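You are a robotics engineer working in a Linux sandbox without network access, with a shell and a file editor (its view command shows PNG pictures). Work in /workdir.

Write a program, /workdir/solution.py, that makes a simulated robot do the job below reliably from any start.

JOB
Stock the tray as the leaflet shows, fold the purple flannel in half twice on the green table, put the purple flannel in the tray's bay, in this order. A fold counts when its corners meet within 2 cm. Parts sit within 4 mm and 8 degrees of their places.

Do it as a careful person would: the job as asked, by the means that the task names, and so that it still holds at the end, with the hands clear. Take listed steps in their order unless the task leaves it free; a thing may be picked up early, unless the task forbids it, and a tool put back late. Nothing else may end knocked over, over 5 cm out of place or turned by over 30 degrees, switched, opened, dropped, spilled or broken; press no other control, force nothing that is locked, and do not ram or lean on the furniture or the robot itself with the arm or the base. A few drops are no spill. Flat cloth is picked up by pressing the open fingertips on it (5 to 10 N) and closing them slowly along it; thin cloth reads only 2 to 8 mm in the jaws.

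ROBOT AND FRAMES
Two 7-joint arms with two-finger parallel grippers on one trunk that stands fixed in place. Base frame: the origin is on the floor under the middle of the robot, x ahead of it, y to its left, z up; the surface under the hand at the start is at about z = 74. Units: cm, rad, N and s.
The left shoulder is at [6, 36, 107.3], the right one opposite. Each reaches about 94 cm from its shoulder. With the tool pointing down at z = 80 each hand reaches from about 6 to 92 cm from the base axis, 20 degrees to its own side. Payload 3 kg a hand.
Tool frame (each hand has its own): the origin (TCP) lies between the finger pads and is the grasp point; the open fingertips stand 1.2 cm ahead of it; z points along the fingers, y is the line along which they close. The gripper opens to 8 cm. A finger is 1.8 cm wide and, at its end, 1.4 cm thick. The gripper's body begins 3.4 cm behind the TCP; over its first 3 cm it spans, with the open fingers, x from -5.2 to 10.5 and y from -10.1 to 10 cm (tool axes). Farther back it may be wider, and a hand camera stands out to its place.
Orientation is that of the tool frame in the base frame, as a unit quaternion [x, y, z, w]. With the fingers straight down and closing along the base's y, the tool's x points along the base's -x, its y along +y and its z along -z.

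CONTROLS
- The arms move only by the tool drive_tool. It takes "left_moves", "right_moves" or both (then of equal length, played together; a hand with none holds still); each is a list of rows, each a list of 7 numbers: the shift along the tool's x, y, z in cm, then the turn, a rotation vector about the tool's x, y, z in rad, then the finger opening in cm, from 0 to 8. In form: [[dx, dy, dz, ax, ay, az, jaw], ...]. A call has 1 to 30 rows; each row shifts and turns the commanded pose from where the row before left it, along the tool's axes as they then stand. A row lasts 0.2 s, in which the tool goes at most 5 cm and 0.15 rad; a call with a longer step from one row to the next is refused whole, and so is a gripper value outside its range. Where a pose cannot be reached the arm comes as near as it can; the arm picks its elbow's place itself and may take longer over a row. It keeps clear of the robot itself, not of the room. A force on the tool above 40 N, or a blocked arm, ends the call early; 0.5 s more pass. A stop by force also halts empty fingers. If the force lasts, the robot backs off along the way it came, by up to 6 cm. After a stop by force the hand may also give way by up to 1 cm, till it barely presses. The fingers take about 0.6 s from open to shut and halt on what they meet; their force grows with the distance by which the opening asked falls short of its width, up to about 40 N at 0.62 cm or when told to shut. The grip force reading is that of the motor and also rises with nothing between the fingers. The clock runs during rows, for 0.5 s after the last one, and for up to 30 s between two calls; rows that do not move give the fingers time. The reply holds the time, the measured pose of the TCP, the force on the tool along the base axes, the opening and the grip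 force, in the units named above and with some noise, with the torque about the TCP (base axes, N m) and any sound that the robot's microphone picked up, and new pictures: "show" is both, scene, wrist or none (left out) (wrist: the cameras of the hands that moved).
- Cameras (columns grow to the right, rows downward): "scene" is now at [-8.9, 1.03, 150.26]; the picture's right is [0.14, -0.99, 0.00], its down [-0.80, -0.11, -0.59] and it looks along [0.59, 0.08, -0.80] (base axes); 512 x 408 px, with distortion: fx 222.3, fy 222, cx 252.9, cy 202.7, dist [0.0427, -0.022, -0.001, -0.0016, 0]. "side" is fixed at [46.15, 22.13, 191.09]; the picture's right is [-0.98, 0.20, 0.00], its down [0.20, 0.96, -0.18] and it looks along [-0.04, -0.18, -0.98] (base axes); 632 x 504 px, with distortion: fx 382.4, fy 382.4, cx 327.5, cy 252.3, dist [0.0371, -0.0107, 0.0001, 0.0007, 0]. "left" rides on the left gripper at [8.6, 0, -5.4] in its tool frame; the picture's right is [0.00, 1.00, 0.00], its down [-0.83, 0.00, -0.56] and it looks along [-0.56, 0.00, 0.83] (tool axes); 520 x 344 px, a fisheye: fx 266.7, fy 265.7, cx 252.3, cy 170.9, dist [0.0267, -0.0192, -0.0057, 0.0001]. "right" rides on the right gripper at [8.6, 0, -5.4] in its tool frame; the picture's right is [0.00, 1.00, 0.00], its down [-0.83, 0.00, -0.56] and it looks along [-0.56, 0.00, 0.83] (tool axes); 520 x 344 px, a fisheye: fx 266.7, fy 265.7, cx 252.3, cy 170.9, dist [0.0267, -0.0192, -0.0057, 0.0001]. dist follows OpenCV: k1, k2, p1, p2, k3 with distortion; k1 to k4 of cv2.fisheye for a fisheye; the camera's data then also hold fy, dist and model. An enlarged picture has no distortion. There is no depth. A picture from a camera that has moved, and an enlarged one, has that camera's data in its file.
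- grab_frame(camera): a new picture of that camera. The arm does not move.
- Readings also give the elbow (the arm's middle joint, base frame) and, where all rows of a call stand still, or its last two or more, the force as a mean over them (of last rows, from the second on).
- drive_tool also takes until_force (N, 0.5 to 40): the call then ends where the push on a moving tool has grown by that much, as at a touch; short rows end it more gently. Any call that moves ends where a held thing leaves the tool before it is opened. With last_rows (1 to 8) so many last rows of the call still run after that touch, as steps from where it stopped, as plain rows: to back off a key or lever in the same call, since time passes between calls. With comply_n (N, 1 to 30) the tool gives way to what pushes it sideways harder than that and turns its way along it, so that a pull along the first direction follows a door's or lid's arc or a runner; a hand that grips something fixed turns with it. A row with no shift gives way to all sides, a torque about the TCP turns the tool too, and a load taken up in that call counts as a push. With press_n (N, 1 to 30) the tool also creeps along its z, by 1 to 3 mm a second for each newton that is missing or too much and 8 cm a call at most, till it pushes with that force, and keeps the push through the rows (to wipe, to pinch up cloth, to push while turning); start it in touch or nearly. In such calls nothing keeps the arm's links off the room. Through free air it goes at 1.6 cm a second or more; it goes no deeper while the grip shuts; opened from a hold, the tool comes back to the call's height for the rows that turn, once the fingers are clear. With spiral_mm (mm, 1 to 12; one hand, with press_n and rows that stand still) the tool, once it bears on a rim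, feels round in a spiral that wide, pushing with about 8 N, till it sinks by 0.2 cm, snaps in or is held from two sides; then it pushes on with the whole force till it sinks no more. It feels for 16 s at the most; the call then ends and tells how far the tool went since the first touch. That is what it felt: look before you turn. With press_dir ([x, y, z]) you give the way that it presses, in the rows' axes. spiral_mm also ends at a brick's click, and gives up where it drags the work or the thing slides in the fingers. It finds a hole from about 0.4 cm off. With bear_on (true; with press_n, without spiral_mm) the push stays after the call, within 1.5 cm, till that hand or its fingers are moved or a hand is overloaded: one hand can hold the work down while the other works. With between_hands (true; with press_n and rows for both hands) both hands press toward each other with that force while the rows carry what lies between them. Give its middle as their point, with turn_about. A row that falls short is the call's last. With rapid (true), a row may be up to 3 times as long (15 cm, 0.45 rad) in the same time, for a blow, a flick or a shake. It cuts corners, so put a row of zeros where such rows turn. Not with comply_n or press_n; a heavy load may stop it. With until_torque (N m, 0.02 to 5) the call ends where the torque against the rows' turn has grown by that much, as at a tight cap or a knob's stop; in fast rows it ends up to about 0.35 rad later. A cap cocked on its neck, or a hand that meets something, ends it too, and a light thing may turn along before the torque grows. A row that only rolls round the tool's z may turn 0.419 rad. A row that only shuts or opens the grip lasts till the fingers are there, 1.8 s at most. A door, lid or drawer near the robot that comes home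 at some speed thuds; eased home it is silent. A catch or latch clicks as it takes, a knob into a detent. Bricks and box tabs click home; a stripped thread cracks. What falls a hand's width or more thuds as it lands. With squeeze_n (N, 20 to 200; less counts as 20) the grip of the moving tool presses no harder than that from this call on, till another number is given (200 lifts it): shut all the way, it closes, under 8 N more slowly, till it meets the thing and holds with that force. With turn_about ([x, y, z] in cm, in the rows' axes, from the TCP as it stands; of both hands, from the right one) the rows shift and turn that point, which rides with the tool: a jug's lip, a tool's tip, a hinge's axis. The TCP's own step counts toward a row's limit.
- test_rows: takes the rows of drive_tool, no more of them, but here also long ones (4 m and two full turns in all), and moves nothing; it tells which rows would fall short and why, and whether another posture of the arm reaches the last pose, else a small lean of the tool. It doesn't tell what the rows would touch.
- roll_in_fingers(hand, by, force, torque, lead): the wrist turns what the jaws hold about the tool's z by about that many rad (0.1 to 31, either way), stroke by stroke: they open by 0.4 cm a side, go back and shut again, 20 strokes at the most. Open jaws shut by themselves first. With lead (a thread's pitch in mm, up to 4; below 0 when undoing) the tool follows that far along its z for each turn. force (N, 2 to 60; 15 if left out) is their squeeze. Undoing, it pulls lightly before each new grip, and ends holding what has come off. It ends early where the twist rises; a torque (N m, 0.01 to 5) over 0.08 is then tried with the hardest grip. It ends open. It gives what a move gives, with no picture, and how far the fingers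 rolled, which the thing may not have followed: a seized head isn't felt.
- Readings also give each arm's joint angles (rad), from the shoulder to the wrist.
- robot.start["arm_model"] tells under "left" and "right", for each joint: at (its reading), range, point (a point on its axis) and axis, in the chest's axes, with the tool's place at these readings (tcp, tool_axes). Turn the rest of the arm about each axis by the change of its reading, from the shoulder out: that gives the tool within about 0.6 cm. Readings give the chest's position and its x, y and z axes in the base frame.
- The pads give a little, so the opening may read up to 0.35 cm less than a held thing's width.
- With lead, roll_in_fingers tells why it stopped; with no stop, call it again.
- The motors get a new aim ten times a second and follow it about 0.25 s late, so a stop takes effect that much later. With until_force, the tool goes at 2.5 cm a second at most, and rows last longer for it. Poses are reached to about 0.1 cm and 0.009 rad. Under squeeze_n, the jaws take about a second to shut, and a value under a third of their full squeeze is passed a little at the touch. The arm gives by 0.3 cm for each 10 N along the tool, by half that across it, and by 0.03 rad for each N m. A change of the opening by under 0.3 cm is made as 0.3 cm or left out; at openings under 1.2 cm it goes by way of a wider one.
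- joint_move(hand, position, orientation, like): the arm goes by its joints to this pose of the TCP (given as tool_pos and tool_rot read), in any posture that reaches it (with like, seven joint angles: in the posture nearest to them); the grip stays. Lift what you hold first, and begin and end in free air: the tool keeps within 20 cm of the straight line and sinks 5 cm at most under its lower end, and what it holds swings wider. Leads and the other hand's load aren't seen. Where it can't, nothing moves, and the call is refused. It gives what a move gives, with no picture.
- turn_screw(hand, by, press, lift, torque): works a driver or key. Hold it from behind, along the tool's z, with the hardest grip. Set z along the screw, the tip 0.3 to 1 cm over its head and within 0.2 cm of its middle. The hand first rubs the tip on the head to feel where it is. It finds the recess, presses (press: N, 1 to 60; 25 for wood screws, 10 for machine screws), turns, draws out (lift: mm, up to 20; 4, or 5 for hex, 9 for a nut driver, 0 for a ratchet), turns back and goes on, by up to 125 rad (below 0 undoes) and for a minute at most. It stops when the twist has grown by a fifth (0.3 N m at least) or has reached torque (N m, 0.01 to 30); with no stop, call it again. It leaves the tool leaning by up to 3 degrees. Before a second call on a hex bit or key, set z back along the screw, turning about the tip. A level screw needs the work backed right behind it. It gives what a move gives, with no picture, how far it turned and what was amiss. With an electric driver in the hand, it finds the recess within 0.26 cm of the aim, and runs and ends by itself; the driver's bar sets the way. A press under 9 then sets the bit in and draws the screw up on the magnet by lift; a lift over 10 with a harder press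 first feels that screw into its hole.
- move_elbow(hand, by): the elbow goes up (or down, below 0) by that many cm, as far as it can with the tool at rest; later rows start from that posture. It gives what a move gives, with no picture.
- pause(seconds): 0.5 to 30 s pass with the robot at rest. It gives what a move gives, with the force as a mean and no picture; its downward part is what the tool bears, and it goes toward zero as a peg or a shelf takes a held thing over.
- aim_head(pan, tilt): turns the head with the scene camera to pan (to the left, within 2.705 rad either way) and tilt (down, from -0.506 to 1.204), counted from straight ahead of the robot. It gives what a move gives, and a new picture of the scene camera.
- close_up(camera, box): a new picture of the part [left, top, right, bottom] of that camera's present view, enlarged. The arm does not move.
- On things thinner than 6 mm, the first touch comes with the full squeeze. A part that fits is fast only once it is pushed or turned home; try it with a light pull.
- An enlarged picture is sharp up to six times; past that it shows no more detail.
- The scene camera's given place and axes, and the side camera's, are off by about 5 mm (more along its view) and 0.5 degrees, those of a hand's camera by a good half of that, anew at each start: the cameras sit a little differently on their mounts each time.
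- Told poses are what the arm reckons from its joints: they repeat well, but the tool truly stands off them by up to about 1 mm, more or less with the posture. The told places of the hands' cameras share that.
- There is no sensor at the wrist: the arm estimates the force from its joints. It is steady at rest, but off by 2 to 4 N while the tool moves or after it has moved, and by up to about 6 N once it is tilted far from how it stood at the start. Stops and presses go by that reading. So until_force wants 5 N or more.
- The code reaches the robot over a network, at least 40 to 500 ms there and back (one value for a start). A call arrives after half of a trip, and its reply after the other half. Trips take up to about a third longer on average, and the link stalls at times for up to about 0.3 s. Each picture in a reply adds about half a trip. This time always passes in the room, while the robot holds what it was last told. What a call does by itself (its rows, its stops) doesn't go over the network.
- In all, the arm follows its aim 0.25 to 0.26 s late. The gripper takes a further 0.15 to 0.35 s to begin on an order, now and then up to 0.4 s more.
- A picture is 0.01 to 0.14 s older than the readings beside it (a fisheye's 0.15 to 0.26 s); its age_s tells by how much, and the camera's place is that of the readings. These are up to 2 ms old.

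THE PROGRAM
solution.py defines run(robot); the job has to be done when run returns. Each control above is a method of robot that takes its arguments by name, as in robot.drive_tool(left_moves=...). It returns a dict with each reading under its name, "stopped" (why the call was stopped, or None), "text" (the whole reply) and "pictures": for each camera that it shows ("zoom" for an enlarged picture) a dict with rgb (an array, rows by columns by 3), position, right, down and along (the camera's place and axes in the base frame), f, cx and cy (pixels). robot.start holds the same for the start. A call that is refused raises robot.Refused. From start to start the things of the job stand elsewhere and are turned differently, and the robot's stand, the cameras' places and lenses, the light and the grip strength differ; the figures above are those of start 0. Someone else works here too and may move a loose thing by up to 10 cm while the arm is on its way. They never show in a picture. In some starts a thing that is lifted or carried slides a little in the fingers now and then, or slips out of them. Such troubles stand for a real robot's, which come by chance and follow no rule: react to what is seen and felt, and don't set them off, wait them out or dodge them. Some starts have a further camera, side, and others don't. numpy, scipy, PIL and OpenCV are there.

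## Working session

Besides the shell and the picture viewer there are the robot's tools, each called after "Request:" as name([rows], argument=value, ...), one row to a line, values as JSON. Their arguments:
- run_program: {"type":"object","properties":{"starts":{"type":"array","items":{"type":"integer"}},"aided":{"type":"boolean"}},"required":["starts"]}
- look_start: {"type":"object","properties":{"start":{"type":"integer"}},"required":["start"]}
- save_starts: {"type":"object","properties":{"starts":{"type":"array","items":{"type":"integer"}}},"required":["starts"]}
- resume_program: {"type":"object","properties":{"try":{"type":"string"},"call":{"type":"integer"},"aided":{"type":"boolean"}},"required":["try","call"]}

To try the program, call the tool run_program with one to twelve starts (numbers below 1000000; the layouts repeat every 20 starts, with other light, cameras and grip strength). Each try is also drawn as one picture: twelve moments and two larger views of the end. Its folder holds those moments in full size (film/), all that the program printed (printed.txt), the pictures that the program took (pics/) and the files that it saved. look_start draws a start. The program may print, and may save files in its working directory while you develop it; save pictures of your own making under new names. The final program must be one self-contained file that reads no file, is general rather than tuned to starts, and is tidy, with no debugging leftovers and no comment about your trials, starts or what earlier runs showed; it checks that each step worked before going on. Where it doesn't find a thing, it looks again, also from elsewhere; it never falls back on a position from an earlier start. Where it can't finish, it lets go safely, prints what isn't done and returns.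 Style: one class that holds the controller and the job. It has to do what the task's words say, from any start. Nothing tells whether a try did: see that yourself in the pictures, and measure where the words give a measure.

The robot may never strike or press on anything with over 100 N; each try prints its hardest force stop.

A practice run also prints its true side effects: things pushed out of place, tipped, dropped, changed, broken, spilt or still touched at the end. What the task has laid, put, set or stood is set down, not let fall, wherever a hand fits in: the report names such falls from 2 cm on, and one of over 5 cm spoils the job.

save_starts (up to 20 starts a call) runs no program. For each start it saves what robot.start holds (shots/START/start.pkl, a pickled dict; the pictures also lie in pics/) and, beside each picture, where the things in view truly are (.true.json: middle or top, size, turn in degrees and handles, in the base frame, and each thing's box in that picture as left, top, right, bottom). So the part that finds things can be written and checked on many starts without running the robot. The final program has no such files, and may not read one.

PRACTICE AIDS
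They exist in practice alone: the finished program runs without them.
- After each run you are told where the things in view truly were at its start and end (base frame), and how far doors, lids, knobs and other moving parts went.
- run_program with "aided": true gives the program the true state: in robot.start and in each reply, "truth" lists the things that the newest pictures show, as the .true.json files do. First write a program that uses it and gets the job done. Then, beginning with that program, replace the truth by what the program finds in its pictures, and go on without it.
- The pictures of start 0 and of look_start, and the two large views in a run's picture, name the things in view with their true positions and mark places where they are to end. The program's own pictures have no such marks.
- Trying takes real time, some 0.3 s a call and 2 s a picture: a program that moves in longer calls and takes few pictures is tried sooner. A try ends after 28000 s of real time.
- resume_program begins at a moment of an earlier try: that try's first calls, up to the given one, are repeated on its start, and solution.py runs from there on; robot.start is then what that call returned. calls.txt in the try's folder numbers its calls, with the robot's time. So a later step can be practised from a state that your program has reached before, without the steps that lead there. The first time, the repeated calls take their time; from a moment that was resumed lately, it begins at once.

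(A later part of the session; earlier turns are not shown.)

```bash
cd /workdir; cat src/a_vision.py | sed -n 1,330p
```

```text
"""Stocks the welcome tray as the leaflet shows, folds the flannel twice and lays it in the tray's bay.

Lengths are in cm and angles in degrees; a pose is a 4x4 matrix, in the base frame unless said otherwise.
"""
import itertools
from types import SimpleNamespace

import cv2
import numpy as np
from numpy.linalg import inv, norm
from scipy.ndimage import gaussian_filter1d, maximum_filter1d
from scipy.optimize import linear_sum_assignment
from scipy.spatial.transform import Rotation

TABLE = 74.0
UP = np.array([0.0, 0.0, 1.0])


# ---------------------------------------------------------------- geometry

def unit(v):
    v = np.asarray(v, float)
    return v / (norm(v, axis=-1, keepdims=True) + 1e-12)


def heading(v):
    return np.degrees(np.arctan2(v[1], v[0]))


def bearing(angle):
    return np.array([np.cos(np.radians(angle)), np.sin(np.radians(angle))])


def wrap(angle, about=0.0, period=360.0):
    return (angle - about + period / 2) % period - period / 2 + about


def at(xy, z):
    """The point or points xy at the height z."""
    xy = np.asarray(xy, float)[..., :2]
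    return np.concatenate([xy, np.full(xy.shape[:-1] + (1,), z)], -1)


def grid(*axes):
    return np.stack(np.meshgrid(*axes, indexing='ij'), -1).astype(float)


def span(half, step):
    return np.arange(-round(half / step), round(half / step) + 1) * step


def pose(place=(0, 0, 0), turn=(0, 0, 0)):
    X = np.eye(4)
    X[:3, :3] = Rotation.from_rotvec(np.radians(turn)).as_matrix()
    X[:3, 3] = place
    return X


def standing(xy, yaw, z=TABLE):
    return pose(at(xy, z), (0, 0, yaw))


def apply(X, points):
    return np.asarray(points, float) @ X[:3, :3].T + X[:3, 3]


def raised(X, by):
    return pose((0, 0, by)) @ X


def tilt_of(X):
    return np.degrees(np.arccos(np.clip(X[2, 2], -1, 1)))


def apart(A, B):
    """The distance and the angle between two poses."""
    return norm(A[:3, 3] - B[:3, 3]), np.degrees(Rotation.from_matrix(A[:3, :3].T @ B[:3, :3]).magnitude())


def hand_pose(place, yaw, lean=(0, 0)):
    """Fingers down, the hand camera looking toward yaw, then the fingertips swung by the level vector lean."""
    return pose(place, (lean[1], -lean[0], 0)) @ pose(turn=(0, 0, yaw)) @ pose(turn=(0, 180, 0))


def yaw_and_lean(X):
    lean = unit(X[:2, 2]) * (180 - tilt_of(X))
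    return heading(-(pose(turn=(-lean[1], lean[0], 0)) @ X)[:3, 0]), lean


def ring(a, b, corner, z, count=32):
    """A level rectangle of half sides a and b with rounded corners; a circle when all three are equal."""
    u = bearing((np.arange(count) + 0.5) * 360 / count).T
    return at(np.sign(u) * (np.array([a, b]) - corner) + corner * u, z)


def disc(radius, z):
    return ring(radius, radius, radius, z)


def trace(corners, count, closed=True):
    """Evenly spaced points along a polygon, with their tangents."""
    corners = np.asarray(corners, float)
    if closed:
        corners = np.vstack([corners, corners[:1]])
    steps = np.diff(corners, axis=0)
    ends = np.cumsum(norm(steps, axis=1))
    way = (np.arange(count) + 0.5) / count * ends[-1]
    side = np.searchsorted(ends, way)
    tangents = unit(steps)[side]
    return corners[side + 1] - (ends[side] - way)[:, None] * tangents, tangents


def joined(lines):
    return np.vstack([line[0] for line in lines]), np.vstack([line[1] for line in lines])


def box_distance(box, points):
    X, low, high = box
    local = apply(inv(X), points)
    return norm(np.maximum(np.maximum(low - local, local - high), 0), axis=-1)


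def hidden(eye, points, boxes, margin=0.15):
    """Which points lie in or behind one of the boxes (pose, low corner, high corner), seen from eye."""
    covered = np.zeros(points.shape[:-1], bool)
    for X, low, high in boxes:
        start = apply(inv(X), eye)
        ray = apply(inv(X), points) - start + 1e-9
        a, b = (np.array(low) - margin - start) / ray, (np.array(high) + margin - start) / ray
        enter, leave = np.minimum(a, b).max(-1), np.maximum(a, b).min(-1)
        covered |= (enter < leave) & (enter < 1) & (leave > 0)
    return covered


# ---------------------------------------------------------------- the things of the job

def make_shape(pieces, rims, half, height):
    """A part: convex pieces and top rims about the middle of its foot; its long side or label points along x."""
    pieces = [np.vstack(rings) for rings in pieces]
    wall = [ring(half[0], half[1], min(half[1], 0.8 if half[0] > half[1] else 9), z, 16)
            for z in np.linspace(0, height, int(height) + 2)]
    return SimpleNamespace(pieces=pieces, rims=rims, half=half, height=height, round=half[0] == half[1],
                           low=np.array([-half[0], -half[1], 0]), high=np.array([*half, height]),
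                           middle=np.array([0, 0, height / 2]), skin=np.vstack(wall))


BOTTLE = make_shape([[disc(1.25, 0), disc(1.32, 0.1), disc(1.32, 6), disc(1, 6.7)], [disc(1, 6.7), disc(1, 8)]],
                    [disc(1, 8)], (1.33, 1.33), 8)
TUMBLER = make_shape([[disc(2.45, 0), disc(2.7, 8)]], [disc(2.7, 8), disc(2.44, 8)], (2.7, 2.7), 8)
DISH = make_shape([[ring(3.5, 2.3, 0.8, 0), ring(3.65, 2.45, 0.9, 0.25), ring(3.7, 2.5, 0.9, 2)]],
                  [ring(3.7, 2.5, 0.9, 2), ring(3.44, 2.24, 0.65, 2)], (3.7, 2.5), 2)
SOAP = make_shape([[ring(2.8 - inset, 1.8 - inset, 0.6 - inset, z) for inset, z in
                    ((0.45, 0), (0.13, 0.13), (0, 0.45), (0, 1.95), (0.13, 2.27), (0.45, 2.4))]], [], (2.8, 1.8), 2.4)
BOTTLES = ('yellow', 'black', 'pink', 'green')
SHAPES = {**dict.fromkeys(BOTTLES, BOTTLE), 'tumbler': TUMBLER, 'dish': DISH, 'soap': SOAP}
LABEL_ARC, LABEL_RADIUS, LABEL_LOW, LABEL_HIGH = 75, 1.35, 2.5, 5.5

# The tray's frame lies under its middle, with x from the front to the back and the bottles' holes toward +y.
FLOOR, DECK, WALL = 0.6, 2.2, 2.8
HOLES = [(x, 15.1) for x in (-8.1, -2.7, 2.7, 8.1)]
TUMBLER_HOLE, RECESS, BAY = (5.2, 8.1), (-5.0, 8.12), (0.0, -7.15)
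TRAY_EDGES = joined(
    [trace(disc(1.43, DECK) + at(hole, 0), 20) for hole in HOLES]
    + [trace(disc(2.6, DECK) + at(TUMBLER_HOLE, 0), 32),
       trace(ring(3.82, 2.64, 0, 1.4, 4) + at(RECESS, 0), 28),
       trace(at([(-10.9, 17.9), (10.9, 17.9), (10.9, 4)], DECK), 28, closed=False),
       trace(at([(-11, 3), (-11, -18), (11, -18), (11, 3)], WALL), 45, closed=False),
       trace(at([(-10.45, -17), (-10.45, 3.05), (10, 3.05)], WALL), 28, closed=False),
       trace(at([(-10.9, 12.4), (0, 12.4), (0, 3.8)], DECK), 28, closed=False)])
TRAY_BLOCKS = (((-11, 12.4, 0), (11, 18, DECK)), ((0, 3, 0), (11, 12.4, DECK)), ((-11, 3, 0), (0, 12.4, 1.4)))
TRAY_SKIN = np.vstack([trace(at([(-11, 3.4), (-11, -18), (11, -18), (11, 3.4)], WALL), 90)[0],
                       at(grid(span(11, 1), np.arange(13, 18.5)), DECK).reshape(-1, 3),
                       at(grid(np.arange(12), np.arange(4, 13)), DECK).reshape(-1, 3),
                       at(grid(np.arange(-11, 0), np.arange(4, 13)), 1.4).reshape(-1, 3)])

# The leaflet's frame lies at the middle of its foot, with x toward its back; FACE turns that frame into its face.
FACE = pose(turn=(0, 28, 0))
FACE_HALF, FACE_HEIGHT = 21.0, 29.8
FACE_CORNERS = apply(FACE, [(0, FACE_HALF, 0), (0, -FACE_HALF, 0), (0, -FACE_HALF, FACE_HEIGHT),
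                            (0, FACE_HALF, FACE_HEIGHT)])
LEAFLET_SKIN = apply(FACE, grid([0], span(FACE_HALF, 1.5), np.linspace(0, FACE_HEIGHT, 21)).reshape(-1, 3))

SIDE = 30.0
OUTLINE_STEP = 0.2
FLANK = 4.0

# Mean and spread of log(red / green), log(blue / green) and log(brightness), each taken relative to the table's.
COLOURS = {
    'table': ((0, 0, -0.1), (0.04, 0.05, 0.45)),
    'yellow': ((0.26, -0.9, 0.15), (0.07, 0.25, 0.4)),
    'black': ((0.07, 0.06, -1.25), (0.07, 0.1, 0.4)),
    'pink': ((0.5, 0.18, 0.15), (0.15, 0.08, 0.35)),
    'green': ((-0.45, -0.38, -0.35), (0.17, 0.13, 0.45)),
    'tumbler': ((-0.35, 0.35, -0.6), (0.22, 0.16, 0.8)),
    'dish': ((0.11, 0.08, 0.25), (0.04, 0.05, 0.3)),
    'soap': ((0.19, -0.12, 0.35), (0.04, 0.06, 0.28)),
    'wood': ((0.35, -0.4, -0.1), (0.09, 0.14, 0.55)),
    'flannel': ((0.38, 0.6, -0.5), (0.12, 0.17, 0.7)),
    'floor': ((0.6, -0.08, -0.6), (0.12, 0.1, 0.45)),
}
TABLE_COLOUR = np.array([-0.11, -0.15, 5.0], np.float32)


def hand_boxes(X, gap):
    """Boxes around the fingers, then the palm, then the rest of a hand at X."""
    boxes = []
    for wide, thick, near, far in ((0.95, 1.5, -0.6, 1.2), (1.05, 2.1, -1.8, -0.6), (1.1, 2.7, -3.4, -1.8)):
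        boxes.append((X, (-wide, gap / 2, near), (wide, gap / 2 + thick, far)))
        boxes.append((X, (-wide, -gap / 2 - thick, near), (wide, -gap / 2, far)))
    return boxes + [(X, (-3.2, -10.2, -12), (3.2, 10.2, -3.4)), (X, (-5.2, -5, -22), (5.2, 5, -3.4)),
                    (X, (0, -5, -12), (10.5, 5, -3.4))]


# ---------------------------------------------------------------- pictures

def log_colour(rgb):
    level = np.log(np.asarray(rgb, np.float32) + 6)
    return np.stack([level[..., 0] - level[..., 1], level[..., 2] - level[..., 1], level.max(-1)], -1)


def relative_colour(view):
    """The picture's colours relative to that of the green table, which takes the camera's cast out."""
    colour = log_colour(cv2.GaussianBlur(view.rgb, (0, 0), 0.6))
    points = at(grid(np.arange(35, 100), np.arange(-70, 60)), TABLE)
    on_table = sample(colour, project(view, points))[in_sight(view, points)]
    table = TABLE_COLOUR
    for colours, width in ((on_table, (0.1, 0.22, 0.9)), (on_table, (0.05, 0.08, 0.6)), (colour, (0.04, 0.07, 0.5))):
        green = colours[(abs(colours - table) < width).all(-1)]
        if len(green) > 100:
            table = np.median(green, axis=0)
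    return colour - table


def colour_maps(colour):
    """For each colour of the job, how likely each pixel is to show it."""
    odds = {name: np.exp(-0.5 * (((colour - np.float32(mean)) / np.float32(spread)) ** 2).sum(-1))
            for name, (mean, spread) in COLOURS.items()}
    total = sum(odds.values()) + 0.003
    return {name: odd / total for name, odd in odds.items()}


def make_view(picture, mount, boxes=()):
    """mount is the camera's true offset and turn from its told place; boxes are what stands in its way."""
    rgb = np.ascontiguousarray(picture['rgb'], np.uint8)
    view = SimpleNamespace(picture=picture, rgb=rgb, mount=mount, boxes=list(boxes),
                           tone=cv2.GaussianBlur(np.sqrt(rgb.astype(np.float32) / 255 + 0.01), (0, 0), 0.8))
    view.eye = camera_frame(view)[0]
    view.colour = relative_colour(view)
    view.colours = colour_maps(view.colour)
    return view


def camera_frame(view):
    told = np.array([view.picture[axis] for axis in ('right', 'down', 'along')], float)
    return view.picture['position'] + view.mount[:3] @ told, pose(turn=view.mount[3:])[:3, :3] @ told


def project(view, points):
    eye, axes = camera_frame(view)
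    x, y, z = np.moveaxis((np.asarray(points, float) - eye) @ axes.T, -1, 0)
    lens = view.picture
    k = lens.get('dist')
    if lens.get('model') == 'fisheye':
        r = np.hypot(x, y) + 1e-9
        t = np.minimum(np.arctan2(r, z), 1.4)
        scale = t * (1 + t ** 2 * (k[0] + t ** 2 * (k[1] + t ** 2 * (k[2] + t ** 2 * k[3])))) / r
        a, b = x * scale, y * scale
    else:
        a, b = x / np.maximum(z, 0.1), y / np.maximum(z, 0.1)
        if k is not None:
            r2 = np.minimum(a * a + b * b, 3)
            scale = 1 + r2 * (k[0] + r2 * (k[1] + r2 * k[4]))
            a, b = (a * scale + 2 * k[2] * a * b + k[3] * (r2 + 2 * a * a),
                    b * scale + k[2] * (r2 + 2 * b * b) + 2 * k[3] * a * b)
    return np.stack([lens['cx'] + lens['f'] * a, lens['cy'] + lens.get('fy', lens['f']) * b], -1)


def sample(image, pixels):
    rows = pixels.reshape(-1, pixels.shape[-2], 2).astype(np.float32)
    values = cv2.remap(image, rows, None, cv2.INTER_LINEAR, borderMode=cv2.BORDER_REPLICATE)
    return values.reshape(pixels.shape[:-1] + image.shape[2:])


def in_picture(view, pixels):
    return ((pixels > 4) & (pixels < np.array(view.rgb.shape[1::-1]) - 5)).all(-1)


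def in_sight(view, points, boxes=()):
    return in_picture(view, project(view, points)) & ~hidden(view.eye, points, view.boxes + list(boxes))


def share(view, name, points, boxes=()):
    """How likely the view shows that colour at each point; zero where it can't see the point."""
    return sample(view.colours[name], project(view, points)) * in_sight(view, points, boxes)


def pixels_and_normals(view, points, tangents):
    pixels = project(view, points)
    along = unit(project(view, points + 0.05 * tangents) - pixels)
    return pixels, np.stack([-along[:, 1], along[:, 0]], 1)


def nearest_edges(view, points, tangents, reach):
    """For points of a line, the picture's edge within reach pixels across it: places, normals and weights."""
    pixels, normals = pixels_and_normals(view, points, tangents)
    offsets = span(reach + 1, 0.5)
    across = pixels[:, None] + offsets[None, :, None] * normals[:, None]
    along = normals[:, None, ::-1] * (1, -1)
    profile = sum(sample(view.tone, across + step * along) for step in (-1.5, 0, 1.5)) / 3
    slope = norm(profile[:, 2:] - profile[:, :-2], axis=-1)
    before, here, after, offsets = slope[:, :-2], slope[:, 1:-1], slope[:, 2:], offsets[2:-2]
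    merit = here * np.exp(-0.5 * (offsets / reach) ** 2) * (here >= before) * (here >= after)
    best = np.arange(len(points)), merit.argmax(1)
    bend = np.minimum(before[best] - 2 * here[best] + after[best], -1e-6)
    shift = offsets[best[1]] + np.clip(0.25 * (before[best] - after[best]) / bend, -0.5, 0.5)
    return pixels + shift[:, None] * normals, normals, np.minimum(here[best] / 0.03, 1) * (merit[best] > 0)


def fit_edges(views, lines, place, spread, reaches, boxes=()):
    """Robust least squares of a model's lines on the edges in the views.

    place(x) gives the model's pose for the parameters x, which are expected at zero within spread, and
    lines(view, pose) its lines. Returns x and the share of the lines in sight that found their edge.
    """
    spread = np.array(spread, float)
    x, support = np.zeros(len(spread)), 0.0
    for reach in reaches:
        X = place(x)
        matches = []
        for view in views:
```

```bash
cd /workdir; cat src/a_vision.py | sed -n 330,580p; sed -n 268,280p src/c_job.py
```

```text
        for view in views:
            points, tangents = lines(view, X)
            seen = in_sight(view, apply(X, points), boxes)
            if seen.sum() > 5:
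                points, tangents = points[seen], tangents[seen]
                matches.append((view, points, *nearest_edges(view, apply(X, points), tangents @ X[:3, :3].T, reach)))
        if not matches:
            return x, 0.0

        def misses(trial):
            Y = place(trial)
            return np.concatenate([((project(m[0], apply(Y, m[1])) - m[2]) * m[3]).sum(1) for m in matches])

        strength, miss = np.concatenate([m[4] for m in matches]), misses(x)
        slopes = np.stack([(misses(x + step) - miss) * 100 for step in np.diag(spread) / 100], 1)
        change = np.zeros(len(x))
        for _ in range(6):
            weight = strength / (1 + ((miss + slopes @ change) / (0.3 * reach)) ** 2)
            change = -np.linalg.solve(slopes.T @ (weight[:, None] * slopes) + np.eye(len(x)),
                                      slopes.T @ (weight * miss) + x / spread)
        x = x + change * spread
        support = (strength * (abs(misses(x)) < 1.2)).sum() / max(len(miss), 30)
    return x, support


def fit_flat(views, lines, X, reaches, spread=(0.5, 0.5, 4), boxes=()):
    """Fits the place and yaw of a thing that rests at about X."""
    def place(x):
        return pose(X[:3, 3] + at(x, 0), (0, 0, x[2])) @ pose(-X[:3, 3]) @ X

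    x, support = fit_edges(views, lines, place, spread, reaches, boxes)
    return place(x), support


def search(view, lines, poses, shifts, colour=None, middle=None, boxes=()):
    """Tries each pose with each shift; returns the best by contrast across its lines and colour within them."""
    best = (-1.0, poses[0])
    step = np.sort(norm(shifts - shifts[0], axis=1))[1]
    for X in poses:
        points, tangents = lines(view, X)
        points, tangents = apply(X, points), tangents @ X[:3, :3].T
        seen = ~hidden(view.eye, points, view.boxes + list(boxes))
        if seen.sum() < 10:
            continue
        points, tangents = points[seen], tangents[seen]
        across = pixels_and_normals(view, points, tangents)[1]
        across *= max(1.2, 0.7 * step * view.picture['f'] / norm(points.mean(0) - view.eye))
        pixels = project(view, points + shifts[:, None])
        merit = np.minimum(norm(sample(view.tone, pixels + across) - sample(view.tone, pixels - across), axis=-1)
                           / 0.15, 1)
        if colour:
            inner = 0.75 * points + 0.25 * apply(X, middle) + shifts[:, None]
            merit = 0.6 * merit + 0.4 * sample(view.colours[colour], project(view, inner))
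        inside = in_picture(view, pixels)
        merit = (merit * inside).sum(1) / np.maximum(inside.sum(1), 0.6 * len(seen))
        if merit.max() > best[0]:
            best = (merit.max(), pose(shifts[merit.argmax()]) @ X)
    return best


def level_shifts(half, step):
    return at(grid(span(half, step), span(half, step)).reshape(-1, 2), 0)


def part_lines(shape, label=False):
    """The lines function of a part: its outline, the rims that face the eye and perhaps its label's edges."""
    def lines(view, X):
        eye = apply(inv(X), view.eye)
        look = unit(shape.middle - eye)
        plane = np.linalg.svd(look[None])[2][1:]

        def flat(points):
            return ((points - eye) @ plane.T / ((points - eye) @ look)[:, None] * 1000).astype(np.float32)

        found, nearer = [], []
        for piece in sorted(shape.pieces, key=lambda piece: norm(piece.mean(0) - eye)):
            hull = piece[cv2.convexHull(flat(piece), returnPoints=False).ravel()]
            points, tangents = trace(hull, int(np.clip(8 * np.ptp(piece, axis=0).max(), 24, 56)))
            free = [all(cv2.pointPolygonTest(other, tuple(map(float, p)), False) < 0 for other in nearer)
                    for p in flat(points)]
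            found.append((points[free], tangents[free]))
            nearer.append(flat(hull))
        found += [trace(rim, 28) for rim in shape.rims if eye[2] > rim[0, 2] + 0.5]
        if label:
            arc = LABEL_RADIUS * bearing(np.linspace(-LABEL_ARC, LABEL_ARC, 20)).T
            points, tangents = trace(np.vstack([at(arc, LABEL_LOW), at(arc[::-1], LABEL_HIGH)]), 60)
            facing = (unit(points[:, :2]) * unit(eye[:2] - points[:, :2])).sum(1) > 0.35
            found.append((points[facing], tangents[facing]))
        return joined(found)
    return lines


def tray_lines(view, X):
    return TRAY_EDGES


def label_votes(view, X, boxes=()):
    """For each whole degree, how well the view agrees with the label of the bottle at X facing that way."""
    angles = np.arange(360.0)
    around = LABEL_RADIUS * bearing(angles).T

    def band(heights):
        points = apply(X, np.stack([at(around, z) for z in heights]))
        return np.median(sample(view.tone, project(view, points)), axis=0), in_sight(view, points, boxes).all(0)

    (paper, paper_seen), (bare, bare_seen) = band(np.linspace(4.4, 5.3, 10)), band(np.linspace(5.68, 5.9, 3))
    rays = apply(inv(X), view.eye) - at(around, 5)
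    toward = (unit(around) * rays[:, :2]).sum(1)
    seen = paper_seen & bare_seen & (toward > 0.35 * norm(rays[:, :2], axis=1)) & (toward > 0.2 * norm(rays, axis=1))
    if not seen.any():
        return np.zeros(len(angles))
    contrast = (paper - bare).max(1)
    vote = np.clip(2 * contrast / max(0.07, 0.55 * np.percentile(contrast[seen], 90)) - 2, -1, 1) * seen
    return np.where(abs(wrap(angles[:, None] - angles)) < LABEL_ARC, 1, -1) @ vote


def label_turn(votes):
    """The turn that the votes ask for, and how far off it may be."""
    likely = np.flatnonzero(votes >= votes.max() - 4)
    turn = heading(bearing(likely).sum(1))
    return turn, abs(wrap(likely - turn)).max()


def resting_poses(shape, xy, z, fallen):
    """The ways in which a part can rest with its middle over xy."""
    if not fallen:
        return [standing(xy, yaw, z) for yaw in ([0] if shape.round else range(0, 180, 10))]
    if shape.round:
        return [standing(xy, yaw, z + shape.half[1]) @ pose(turn=(0, 90, 0)) @ pose(-shape.middle)
                for yaw in range(0, 360, 12)]
    return [standing(xy, yaw, z + shape.half[1]) @ pose(turn=(90, 0, 0)) @ pose(-shape.middle)
            for yaw in range(0, 180, 10)]


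def colour_spots(view, name, centre, half, boxes=()):
    """Places on the table, best first, where the view shows a patch of that part's colour and size."""
    shape, cell = SHAPES[name], 0.4
    points = at(grid(span(half[0], cell), span(half[1], cell)) + centre[:2], TABLE + 0.6 * shape.height)
    pixels, seen = project(view, points), in_sight(view, points, boxes)
    own = sample(view.colours[name], pixels) * seen
    ground = sample(view.colours['table'] + view.colours['wood'] + view.colours['flannel'], pixels)
    size = 0.6 * shape.half[1] / cell
    merit = ((cv2.GaussianBlur(own, (0, 0), size) - cv2.GaussianBlur(own, (0, 0), 3.5 * size))
             * np.minimum(cv2.GaussianBlur(ground, (0, 0), 3 / cell) / 0.5, 1))
    peaks = np.argwhere((merit == cv2.dilate(merit, np.ones((15, 15), np.uint8))) & (merit > 0.08))
    return [points[tuple(peak)][:2] for peak in sorted(peaks, key=lambda peak: -merit[tuple(peak)])[:3]]


def fit_part(view, name, X, boxes=()):
    """The merit, from 0 to 1, and the fitted pose of a part that rests at about X."""
    shape = SHAPES[name]
    X, support = fit_flat([view], part_lines(shape), X, (5, 4, 3, 2), (0.4, 0.4, 4), boxes)
    merit = search(view, part_lines(shape), [X], level_shifts(0.1, 0.1), name, shape.middle, boxes)[0]
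    return (merit + support) / 2, X


def match_part(view, name, xy, z, fallen=False, boxes=()):
    """Like fit_part for a part that rests near xy, turned in any way."""
    shape = SHAPES[name]
    lines = part_lines(shape)
    X = search(view, lines, resting_poses(shape, xy, z, fallen), level_shifts(2.1, 0.3), name, shape.middle, boxes)[1]
    ends = [X]
    if fallen and shape.round:
        ends.append(X @ pose(shape.middle, (180, 0, 0)) @ pose(-shape.middle))
    starts = [search(view, lines, [X], level_shifts(0.6, 0.1), name, shape.middle, boxes)[1] for X in ends]
    return max((fit_part(view, name, X, boxes) for X in starts), key=lambda match: match[0])


def match_leaning(view, name, resting, z, boxes=()):
    """Like match_part for a part that has one end on the level z and the other propped up."""
    shape = SHAPES[name]
    lines, middle, poses = part_lines(shape), apply(resting, shape.middle), []
    for yaw, way, lean in itertools.product(span(20, 10), range(0, 360, 45), (16, 32)):
        X = pose(middle, at(lean * bearing(way), 0)) @ pose(turn=(0, 0, yaw)) @ pose(-middle) @ resting
        poses.append(raised(X, z - apply(X, np.vstack(shape.pieces))[:, 2].min()))
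    start = search(view, lines, poses, level_shifts(2.1, 0.3), name, shape.middle, boxes)[1]
    middle = apply(start, shape.middle)

    def place(x):
        return pose(middle + x[:3], x[3:]) @ pose(-middle) @ start

    X = place(fit_edges([view], lines, place, (0.4, 0.4, 0.2, 6, 6, 6), (6, 5, 4, 3, 2), boxes)[0])
    return fit_part(view, name, X, boxes)


def find_tray(view):
    """Fits the tray's edges to the largest patch of wood, which glare may make as pale as the soap."""
    cell = 0.4
    points = at(grid(np.arange(15, 110, cell), np.arange(-70, 75, cell)), TABLE + DECK)
    wood = np.uint8(share(view, 'wood', points) + share(view, 'soap', points) > 0.4)
    wood = cv2.morphologyEx(wood, cv2.MORPH_CLOSE, np.ones((3, 3), np.uint8))
    count, labels, stats, _ = cv2.connectedComponentsWithStats(
        cv2.morphologyEx(wood, cv2.MORPH_OPEN, np.ones((13, 13), np.uint8)))
    if count < 2:
        return None
    patch = points[labels == 1 + stats[1:, cv2.CC_STAT_AREA].argmax()][:, :2]
    centre, _, angle = cv2.minAreaRect(np.float32(patch))
    poses = [standing(centre, angle + quarter + turn) for quarter in (0, 90, 180, 270) for turn in span(8, 2)]
    X, support = fit_flat([view], tray_lines, search(view, tray_lines, poses, level_shifts(8, 0.5))[1], (3, 2, 2))
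    return X if support > 0.4 else None


def find_leaflet(view):
    """Looks for a sheet of the leaflet's size, paler and less green than what lies around it."""
    paper = np.float32((abs(view.colour - (0.17, 0.04, 0.2)) < (0.11, 0.17, 0.7)).all(-1))
    edge, tangents = trace(FACE_CORNERS, 40)
    outward = np.cross(FACE[:3, 0], tangents)
    outward *= np.sign((edge - edge.mean(0)) @ outward[0])[0]
    best = (0.35, None)
    feet = at(grid(np.arange(45, 110, 1.2), np.arange(-45, 65, 1.2)).reshape(-1, 1, 2), TABLE)
    for yaw in span(36, 4):
        inner, outer = (sample(paper, project(view, feet + apply(pose(turn=(0, 0, yaw)), edge + way * outward)))
                        for way in (-0.9, 1.5))
        merit = (inner - outer).mean(1)
        if merit.max() > best[0]:
            best = (merit.max(), standing(feet[merit.argmax(), 0], yaw))
    if best[1] is None:
        return None
    return fit_flat([view], lambda view, X: trace(FACE_CORNERS, 80), best[1], (3, 2), (1, 1, 3))[0]


def read_leaflet(view, leaflet):
    """The bottles from the front hole to the back one, by the dots in the leaflet's drawing from above."""
    points = apply(leaflet @ FACE, grid([0], span(FACE_HALF, 0.1), np.arange(0, FACE_HEIGHT, 0.1))[0])
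    colour = log_colour(sample(view.rgb, project(view, points)))
    colour -= np.median(colour[colour[..., 2] > np.percentile(colour[..., 2], 60)], axis=0)
    brown = np.uint8((colour[..., 0] > 0.15) & (colour[..., 1] < -0.25))
    brown = cv2.morphologyEx(cv2.morphologyEx(brown, cv2.MORPH_CLOSE, np.ones((5, 5), np.uint8)),
                             cv2.MORPH_OPEN, np.ones((3, 3), np.uint8))
    count, _, stats, _ = cv2.connectedComponentsWithStats(brown)
    if count < 2:
        return None
    front, right, depth, width, _ = stats[1 + stats[1:, cv2.CC_STAT_AREA].argmax()]
    if abs(width / depth - 36 / 22) > 0.2:
        return None
    dots = []
    for x, y in HOLES:
        row, column = int(right + (y + 18) / 36 * width), int(front + (x + 11) / 22 * depth)
        dots.append(np.median(colour[row - 1:row + 2, column - 1:column + 2].reshape(-1, 3), axis=0))
    inks = np.array([(0.2, -0.75, -0.4), (0, 0, -1.7), (0.5, 0.1, -0.4), (-0.5, -0.4, -1)])
    cost = norm((np.array(dots)[:, None] - inks) * (1, 1, 0.5), axis=-1)
    chosen = linear_sum_assignment(cost)[1]
    return [BOTTLES[i] for i in chosen] if cost[range(4), chosen].max() < 0.6 else None
            log('  not seen', name, '%.2f' % merit); dump(self, view, name, X)  #DBG
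            return False
        if before is None or norm(apply(X, shape.middle) - near) > 1:
            self.votes.pop(name, None)
        if tilt_of(X) < UPRIGHT and name in BOTTLES:
            X = self.turn_by_label(name, view, standing(X[:2, 3], 0, X[2, 3]))
        elif tilt_of(X) < UPRIGHT and before is not None:
            turn = heading(before[:, 0]) - heading(X[:, 0])
            X = X @ pose(turn=(0, 0, turn if shape.round else 180 * round(turn / 180)))
        self.parts[name] = X
        log('  sight', name, '%.2f' % merit, err(name, X)); dump(self, view, name, X)  #DBG
        return True
```

```bash
cd /workdir; for s in 62 64 69; do echo == $s; awk '/^soap t/{f=1} f' runs/026_start$s/log.txt | awk '/^FINAL/{exit} 1' | grep -E '^(soap|pink|green|black|yellow|tumbler|dish) t|check|sight|not seen' | cut -c1-110 | head -44; done
```

```text
== 62
soap t 232.1
  sight soap 0.74 E[0.06 0.05 0.  ] y0 t0/0
  sight soap 0.95 E[-0.07  0.01  0.  ] y0 t0/0
  check [-0.08  0.16  0.  ] turn -0.1 doubt 0
  sight dish 0.74 E[-0.05  0.05 -0.  ] y1 t0/0
  check [ 0.01 -0.03 -0.  ] turn 0.4 doubt 0
  sight pink 0.86 E[-0.06  0.07 -0.  ] y124 t0/0
  check [ 0.06  0.03 -0.  ] turn 122.7 doubt 24
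  sight tumbler 0.91 E[ 0.07 -0.   -0.  ] y0 t0/0
  check [ 0.04 -0.01 -0.  ] turn 0.0 doubt 0
  sight yellow 0.74 E[-0.07 -0.02  0.  ] y-1 t0/0
  check [-0.03 -0.03  0.  ] turn -0.3 doubt 190
  sight soap 0.95 E[-0.03 -0.03 -0.  ] y0 t0/0
  check [-0.06  0.18 -0.  ] turn -0.2 doubt 0
  sight black 0.74 E[-0.02  0.   -0.  ] y-1 t0/0
  check [-0.08 -0.13 -0.  ] turn -0.3 doubt 190
  sight green 0.85 E[-0.05  0.09 -0.  ] y-4 t0/0
  check [-0.05  0.04 -0.  ] turn -3.1 doubt 16
  sight pink 0.81 E[-0.06  0.05 -0.  ] y-178 t0/0
  check [ 0.04  0.09 -0.  ] turn -179.9 doubt 96
pink t 271.6
  sight pink 0.75 E[-0.03  0.01  0.  ] y97 t0/0
  sight pink 0.78 E[-0.07  0.12  0.  ] y-0 t0/0
  sight pink 0.71 E[0.03 0.04 0.  ] y0 t0/0
  sight pink 0.73 E[0.03 0.01 0.  ] y-1 t0/0
  check [-0.12  0.19  0.  ] turn -2.2 doubt 13
== 64
soap t 242.0
  sight soap 0.78 E[-0.04 -0.08  0.  ] y0 t0/0
  sight soap 0.99 E[-0.02  0.01  0.  ] y1 t0/0
  check [-0.2  -0.04  0.  ] turn -3.1 doubt 0
  sight tumbler 0.89 E[-0.05 -0.06  0.  ] y0 t0/0
  check [-0.01 -0.08  0.  ] turn 0.0 doubt 0
  sight dish 0.75 E[-0.09 -0.08  0.  ] y0 t0/0
  check [ 0.05 -0.04  0.  ] turn 0.5 doubt 0
  sight black 0.77 E[-0.01 -0.07  0.  ] y0 t0/0
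  check [0.09 0.   0.  ] turn 0.1 doubt 190
  sight yellow 0.72 E[-0.09 -0.    0.  ] y1 t0/0
  check [-0.03 -0.05  0.  ] turn 0.1 doubt 190
  sight soap 0.88 E[-0.03 -0.27  0.  ] y3 t0/0
  check [-0.19 -0.33  0.  ] turn -1.1 doubt 0
  sight pink 0.85 E[-0.   -0.03  0.  ] y80 t0/0
  check [ 0.08 -0.04  0.  ] turn 79.6 doubt 24
  sight green 0.88 E[-0.03 -0.1   0.  ] y14 t0/0
  check [-0.   -0.08  0.  ] turn 14.1 doubt 30
  sight pink 0.87 E[-0.   -0.07  0.  ] y-172 t0/0
  check [ 0.06 -0.02  0.  ] turn -173.0 doubt 94
pink t 275.1
  sight pink 0.76 E[-0.01 -0.04  0.  ] y105 t0/0
  sight pink 0.78 E[-0.04 -0.01  0.  ] y2 t0/0
  sight pink 0.76 E[ 0.03 -0.06  0.  ] y0 t0/0
  sight pink 0.75 E[-0.06 -0.07  0.  ] y-1 t0/0
  check [-0.16  0.2   0.  ] turn -2.5 doubt 13
== 69
soap t 227.8
  not seen soap 0.44
  not seen soap 0.46
  not seen soap 0.26
  sight soap 0.84 E[ 0.31 -1.13  0.  ] y-1 t0/0
  sight soap 0.80 E[0.08 0.05 0.  ] y0 t0/0
  sight soap 0.96 E[-0.05 -0.05  0.  ] y0 t0/0
  check [-0.06 -0.09  0.  ] turn 0.9 doubt 0
  sight black 0.79 E[-0.09  0.    0.  ] y-1 t0/0
  check [ 0.05 -0.09  0.  ] turn -0.3 doubt 190
  sight pink 0.91 E[-0.11 -0.04  0.  ] y77 t0/0
  check [ 0.08 -0.02  0.  ] turn 74.7 doubt 22
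  sight tumbler 0.92 E[ 0.01 -0.    0.  ] y0 t0/0
  check [0.01 0.04 0.  ] turn 0.0 doubt 0
  sight soap 0.94 E[-0.   -0.06  0.  ] y0 t0/0
  check [-0.01 -0.08  0.  ] turn 1.0 doubt 0
  sight green 0.88 E[-0.08 -0.01  0.  ] y-38 t0/0
  check [-0.05 -0.02  0.  ] turn -38.1 doubt 18
  sight dish 0.80 E[-0.05 -0.09  0.  ] y0 t0/0
  check [ 0.04 -0.11  0.  ] turn -0.2 doubt 0
  sight yellow 0.82 E[-0.09 -0.09  0.  ] y2 t0/0
  check [-0.05  0.07  0.  ] turn -0.3 doubt 190
  sight green 0.86 E[-0.07 -0.    0.  ] y-47 t0/0
  check [-0.05  0.03  0.  ] turn -47.5 doubt 17
  sight pink 0.89 E[-0.1  -0.03  0.  ] y-180 t0/0
  check [0.07 0.02 0.  ] turn 177.7 doubt 105
pink t 290.7
  sight pink 0.82 E[-0.13  0.01  0.  ] y92 t0/0
  sight pink 0.82 E[-0.07  0.    0.  ] y1 t0/0
  sight pink 0.83 E[-0.06 -0.07  0.  ] y1 t0/0
  sight pink 0.82 E[-0.07 -0.03  0.  ] y-1 t0/0
  check [-0.1   0.13  0.  ] turn -2.4 doubt 13
green t 325.5
  sight green 0.78 E[-0.07 -0.08  0.  ] y1 t0/0
  sight green 0.83 E[-0.04 -0.02  0.  ] y-1 t0/0
  sight green 0.86 E[-0.01 -0.01  0.  ] y-1 t0/0
  check [-0.07  0.03  0.  ] turn 18.7 doubt 14
```

```bash
cd /workdir; cat dv.py; cat ed.py; cat gd.py; cat gf.py; cat ga.py; grep -h WIPE runs/026_*/log.txt | cut -c1-260
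```

```text
# view dumps: python3 dv.py run_dir 'regex' [max] -> v/a.png ; draws model lines
import sys,pickle,glob,re,cv2,numpy as np
src=open('src/a_vision.py').read()+(open('src/a2_cloth.py').read() if glob.glob('src/a2_cloth.py') else '')+open('src/b_plan.py').read();exec(src)
def load(f):
    d=pickle.load(open(f,'rb'));p=dict(d['picture']);p['rgb']=cv2.imdecode(p['rgb'],1);d['view']=make_view(p,d['mount'],d['boxes']);return d
def draw(d,z=1.5):
    v=d['view'];im=cv2.resize(v.rgb,None,fx=z,fy=z,interpolation=cv2.INTER_CUBIC)
    if d['X'] is not None and (d['name'] in SHAPES or d['name']=='tray'):
        L=tray_lines if d['name']=='tray' else part_lines(SHAPES[d['name']])
        P=apply(d['X'],L(v,d['X'])[0]);s=in_sight(v,P)
        for q,ok in zip(project(v,P),s): cv2.circle(im,tuple(int(t) for t in (q+.5)*z),1,(255,0,0) if ok else (0,0,255),-1)
    return im
if __name__=='__main__':
    run=sys.argv[1];L=open(run+'/log.txt','rb').read();out=[]
    for f in sorted(glob.glob(run+'/d*.pkl')):
        n=pickle.load(open(f,'rb'))['line'];line=L[:n].decode().splitlines()[-1]
        if re.search(sys.argv[2],line+' '+f[-8:]):
            print(f[-8:],line[:100]);im=draw(load(f),1.2);cv2.putText(im,f[-8:-4],(5,20),0,.6,(255,255,0),2);out.append(im)
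            if len(out)>=(int(sys.argv[3]) if len(sys.argv)>3 else 4): break
    while len(out)%2: out.append(out[0]*0)
    cv2.imwrite('v/a.png',np.vstack([np.hstack(out[i:i+2]) for i in range(0,len(out),2)])[...,::-1])
def sub(f,a,b):
    f='/workdir/src/'+f;s=open(f).read();assert s.count(a)==1,(f,a[:60],s.count(a));open(f,'w').write(s.replace(a,b))
from dv import *
# python3 gd.py regex n runs... : crops round the flannel in raw views
out=[]
for run in sys.argv[3:]:
    L=open(run+'/log.txt','rb').read();S=[]
    for f in sorted(glob.glob(run+'/d*.pkl')):
        d=pickle.load(open(f,'rb'))
        if d['name']=='cloth': S.append((L[:d['line']].decode().splitlines()[-1],f,d))
    n=0
    for l,f,d in S:
        t=d['truth'].get('purple flannel')
        if not t: continue
        C=np.array(t['own_corners'])
        if re.search(sys.argv[1],l) and np.ptp(C[:,:2],axis=0).max()<5 and n<int(sys.argv[2]):
            n+=1;d=load(f);v=d['view'];P=project(v,C);c=project(v,np.array([t['centre']]))[0].astype(int);h=int(np.clip(14*267/norm(v.eye-t['centre']),60,170))
            x0,y0=np.clip(c-h,0,(520-2*h,344-2*h));z=380/(2*h);im=cv2.resize(v.rgb[y0:y0+2*h,x0:x0+2*h],(380,380),interpolation=cv2.INTER_CUBIC)
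            im=np.uint8(255*(im/255.)**.6)
            for p in P: cv2.circle(im,tuple(int(t) for t in (p-(x0,y0)+.5)*z),2,(0,255,0),1)
            cv2.putText(im,run[-2:]+f[-8:-4]+l[:7]+str((np.sort(C[:,2])-74).round(1)),(3,14),0,.45,(0,0,0),1);out.append(im)
while len(out)%4: out.append(out[0]*0)
cv2.imwrite('v/a.png',np.vstack([np.hstack(out[i:i+4]) for i in range(0,len(out),4)])[...,::-1])
from cv import *
# python3 gf.py run:first:last ... : 'see' states with the following action
out=[]
for a in sys.argv[1:]:
    run,i0,i1=a.split(':');run='runs/'+run;L=open(run+'/log.txt','rb').read();n=0
    for f in sorted(glob.glob(run+'/d*.pkl')):
        d=pickle.load(open(f,'rb'))
        if d['name']!='cloth' or not L[:d['line']].decode().splitlines()[-1].startswith('  see'): continue
        n+=1
        if not int(i0)<=n<=int(i1): continue
        nxt=L[d['line']:].decode().split('  see')[0];m=re.search(r'drag \[\s*(\S+)\s+(\S+)\s*\].*to \[\s*(\S+)\s+(\S+)\s*\].*',nxt)
        d=load(f);t=d['truth'].get('purple flannel');o=flannel_outline(d['view'])
        if o is None: continue
        im=show_cloth(d['view'],t and t['own_corners'],50,6);q=lambda p:(int((o.middle[1]+25-p[1])*6),int((o.middle[0]+25-p[0])*6))
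        if m: p=np.array(m.groups(),float);cv2.arrowedLine(im,q(p[:2]),q(p[:2]+unit(p[2:]-p[:2])*9),(255,120,0),2)
        cv2.putText(im,'%s#%d a%d %s %s'%(run[-2:],n,o.area/9,o.middle.round().astype(int),' '.join(sorted(set(re.findall('LIFT|LAY|SHORT|ABANDON|servo',nxt))))),(3,14),0,.42,(0,0,0),1);out.append(im)
mont(out[:20],5)
# per-stage corner offsets: python3 ga.py runs...
import sys,re,numpy as np
np.set_printoptions(precision=1,suppress=True,linewidth=200)
for run in sys.argv[1:]:
    L=open(run+'/log.txt').read().splitlines();idx=None
    print('==',run[-11:])
    for i,l in enumerate(L):
        m=re.match(r'  see open \S+ own (\[\[.*\]\]) GAP (\S+)',l)
        if not m: continue
        C=np.array(eval(m[1]));st=[x for x in L[i+1:i+4] if x.startswith('state')];st=st[0][6] if st else '?'
        if st=='1':
            o=np.argsort(C[:,1]);R=sorted(o[:2],key=lambda k:C[k,2]);Lf=sorted(o[2:],key=lambda k:C[k,2]);idx=[Lf[0],Lf[1],R[1],R[0]]
            D=C[idx];print(' f1 gap',m[2],'L top-bot',D[1]-D[0],'R top-bot',D[2]-D[3],'z',D[:,2]-74,'len %.1f'%np.linalg.norm(D[0]-D[3]))
        elif idx:
            D=C[idx];print(' f2 gap',m[2],'at',D[0],'rel',*(D[1:]-D[0]))
WIPE 2.8 F [-1.0, -0.6, 4.3] d [-1.18  0.93] press [0.1 0.2 0. ] [0.  0.1 0.2] [ 0.1 -0.1  0.4] [ 0.  -0.1  0.3] moves [-1.1  1.   0. ] [-1.1  1.   0. ] [-1.1  1.   0. ] [-1.2  1.   0. ]
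WIPE 2.8 F [0.9, -0.6, 3.6] d [-1.23 -0.85] press [ 0.   0.1 -0.1] [0. 0. 0.] [0.  0.1 0.4] [ 0.  -0.1  0.1] moves [-1.2 -0.7  0. ] [-1.2 -0.7  0. ] [-1.2 -0.7  0. ] [-1.2 -0.7  0. ]
WIPE 2.3 F [-0.6, -0.7, 7.5] d [ 1.37 -0.62] press [-0.1  0.6  0. ] [0.  0.5 0.2] [0.  0.5 0.7] [0.  0.2 0.6] moves [1.4 0.2 0. ] [ 1.6  0.  -0.1] [ 1.6  0.1 -0.2] [ 1.4  0.  -0.1]
WIPE 2.3 F [-0.3, 0.9, 11.3] d [-0.44  1.44] press [ 0.   0.  -0.2] [ 0.  -0.3 -0.3] [-0.2 -0.8 -0.1] [-0.2 -1.  -1. ] moves [-0.1  2.  -0.8] [-0.3  1.9 -0.8] [-0.5  1.8 -0.8] [-0.7  1.9 -0.8]
WIPE 2.3 F [-0.5, 1.4, 3.3] d [ 0.61 -1.37] press [0. 0. 0.] [ 0.1  0.1 -0.2] [-0.1 -0.1 -0.2] [ 0.1  0.  -0.2] moves [ 0.9 -1.2  0.1] [ 0.5 -1.3  0. ] [ 0.3 -1.4  0. ] [ 0.4 -1.3 -0.1]
WIPE 2.8 F [0.8, -0.5, 1.9] d [-0.94 -1.17] press [0. 0. 0.] [0. 0. 0.] [0. 0. 0.] [ 0.1 -0.2 -0.3] moves [-1.1 -1.1  0. ] [-1.  -1.1  0. ] [-0.8 -1.4  0. ] [-1.2 -1.2  0. ]
WIPE 2.3 F [-1.2, 0.8, 5.9] d [-0.03 -1.5 ] press [0. 0. 0.] [-0.4  0.2 -0.1] [-0.1 -0.1 -0.8] [ 0.  -0.1 -0.8] moves [ 0.1 -1.5  0. ] [-0.5 -1.3 -0.1] [-0.5 -1.4 -0.9] [-0.4 -1.4 -1. ]
WIPE 2.3 F [-2.1, -1.7, 7.5] d [-1.22 -0.88] press [0.2 0.3 0. ] [0.2 0.2 0.5] [ 0.1  0.2 -0.1] [ 0.3 -0.3  0.2] moves [-1.3 -0.7  0. ] [-1.3 -0.7  0.1] [-1.3 -0.8 -0.1] [-1.4 -0.8 -0.1]
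WIPE 2.8 F [-1.2, -1.1, -0.5] d [1.5  0.03] press [ 0.   0.  -0.1] [ 0.   0.1 -0.1] [ 0.  -0.1  0. ] [ 0.   0.  -0.1] moves [1.5 0.2 0. ] [1.5 0.2 0. ] [ 1.5  0.2 -0.1] [ 1.5  0.3 -0.1]
```

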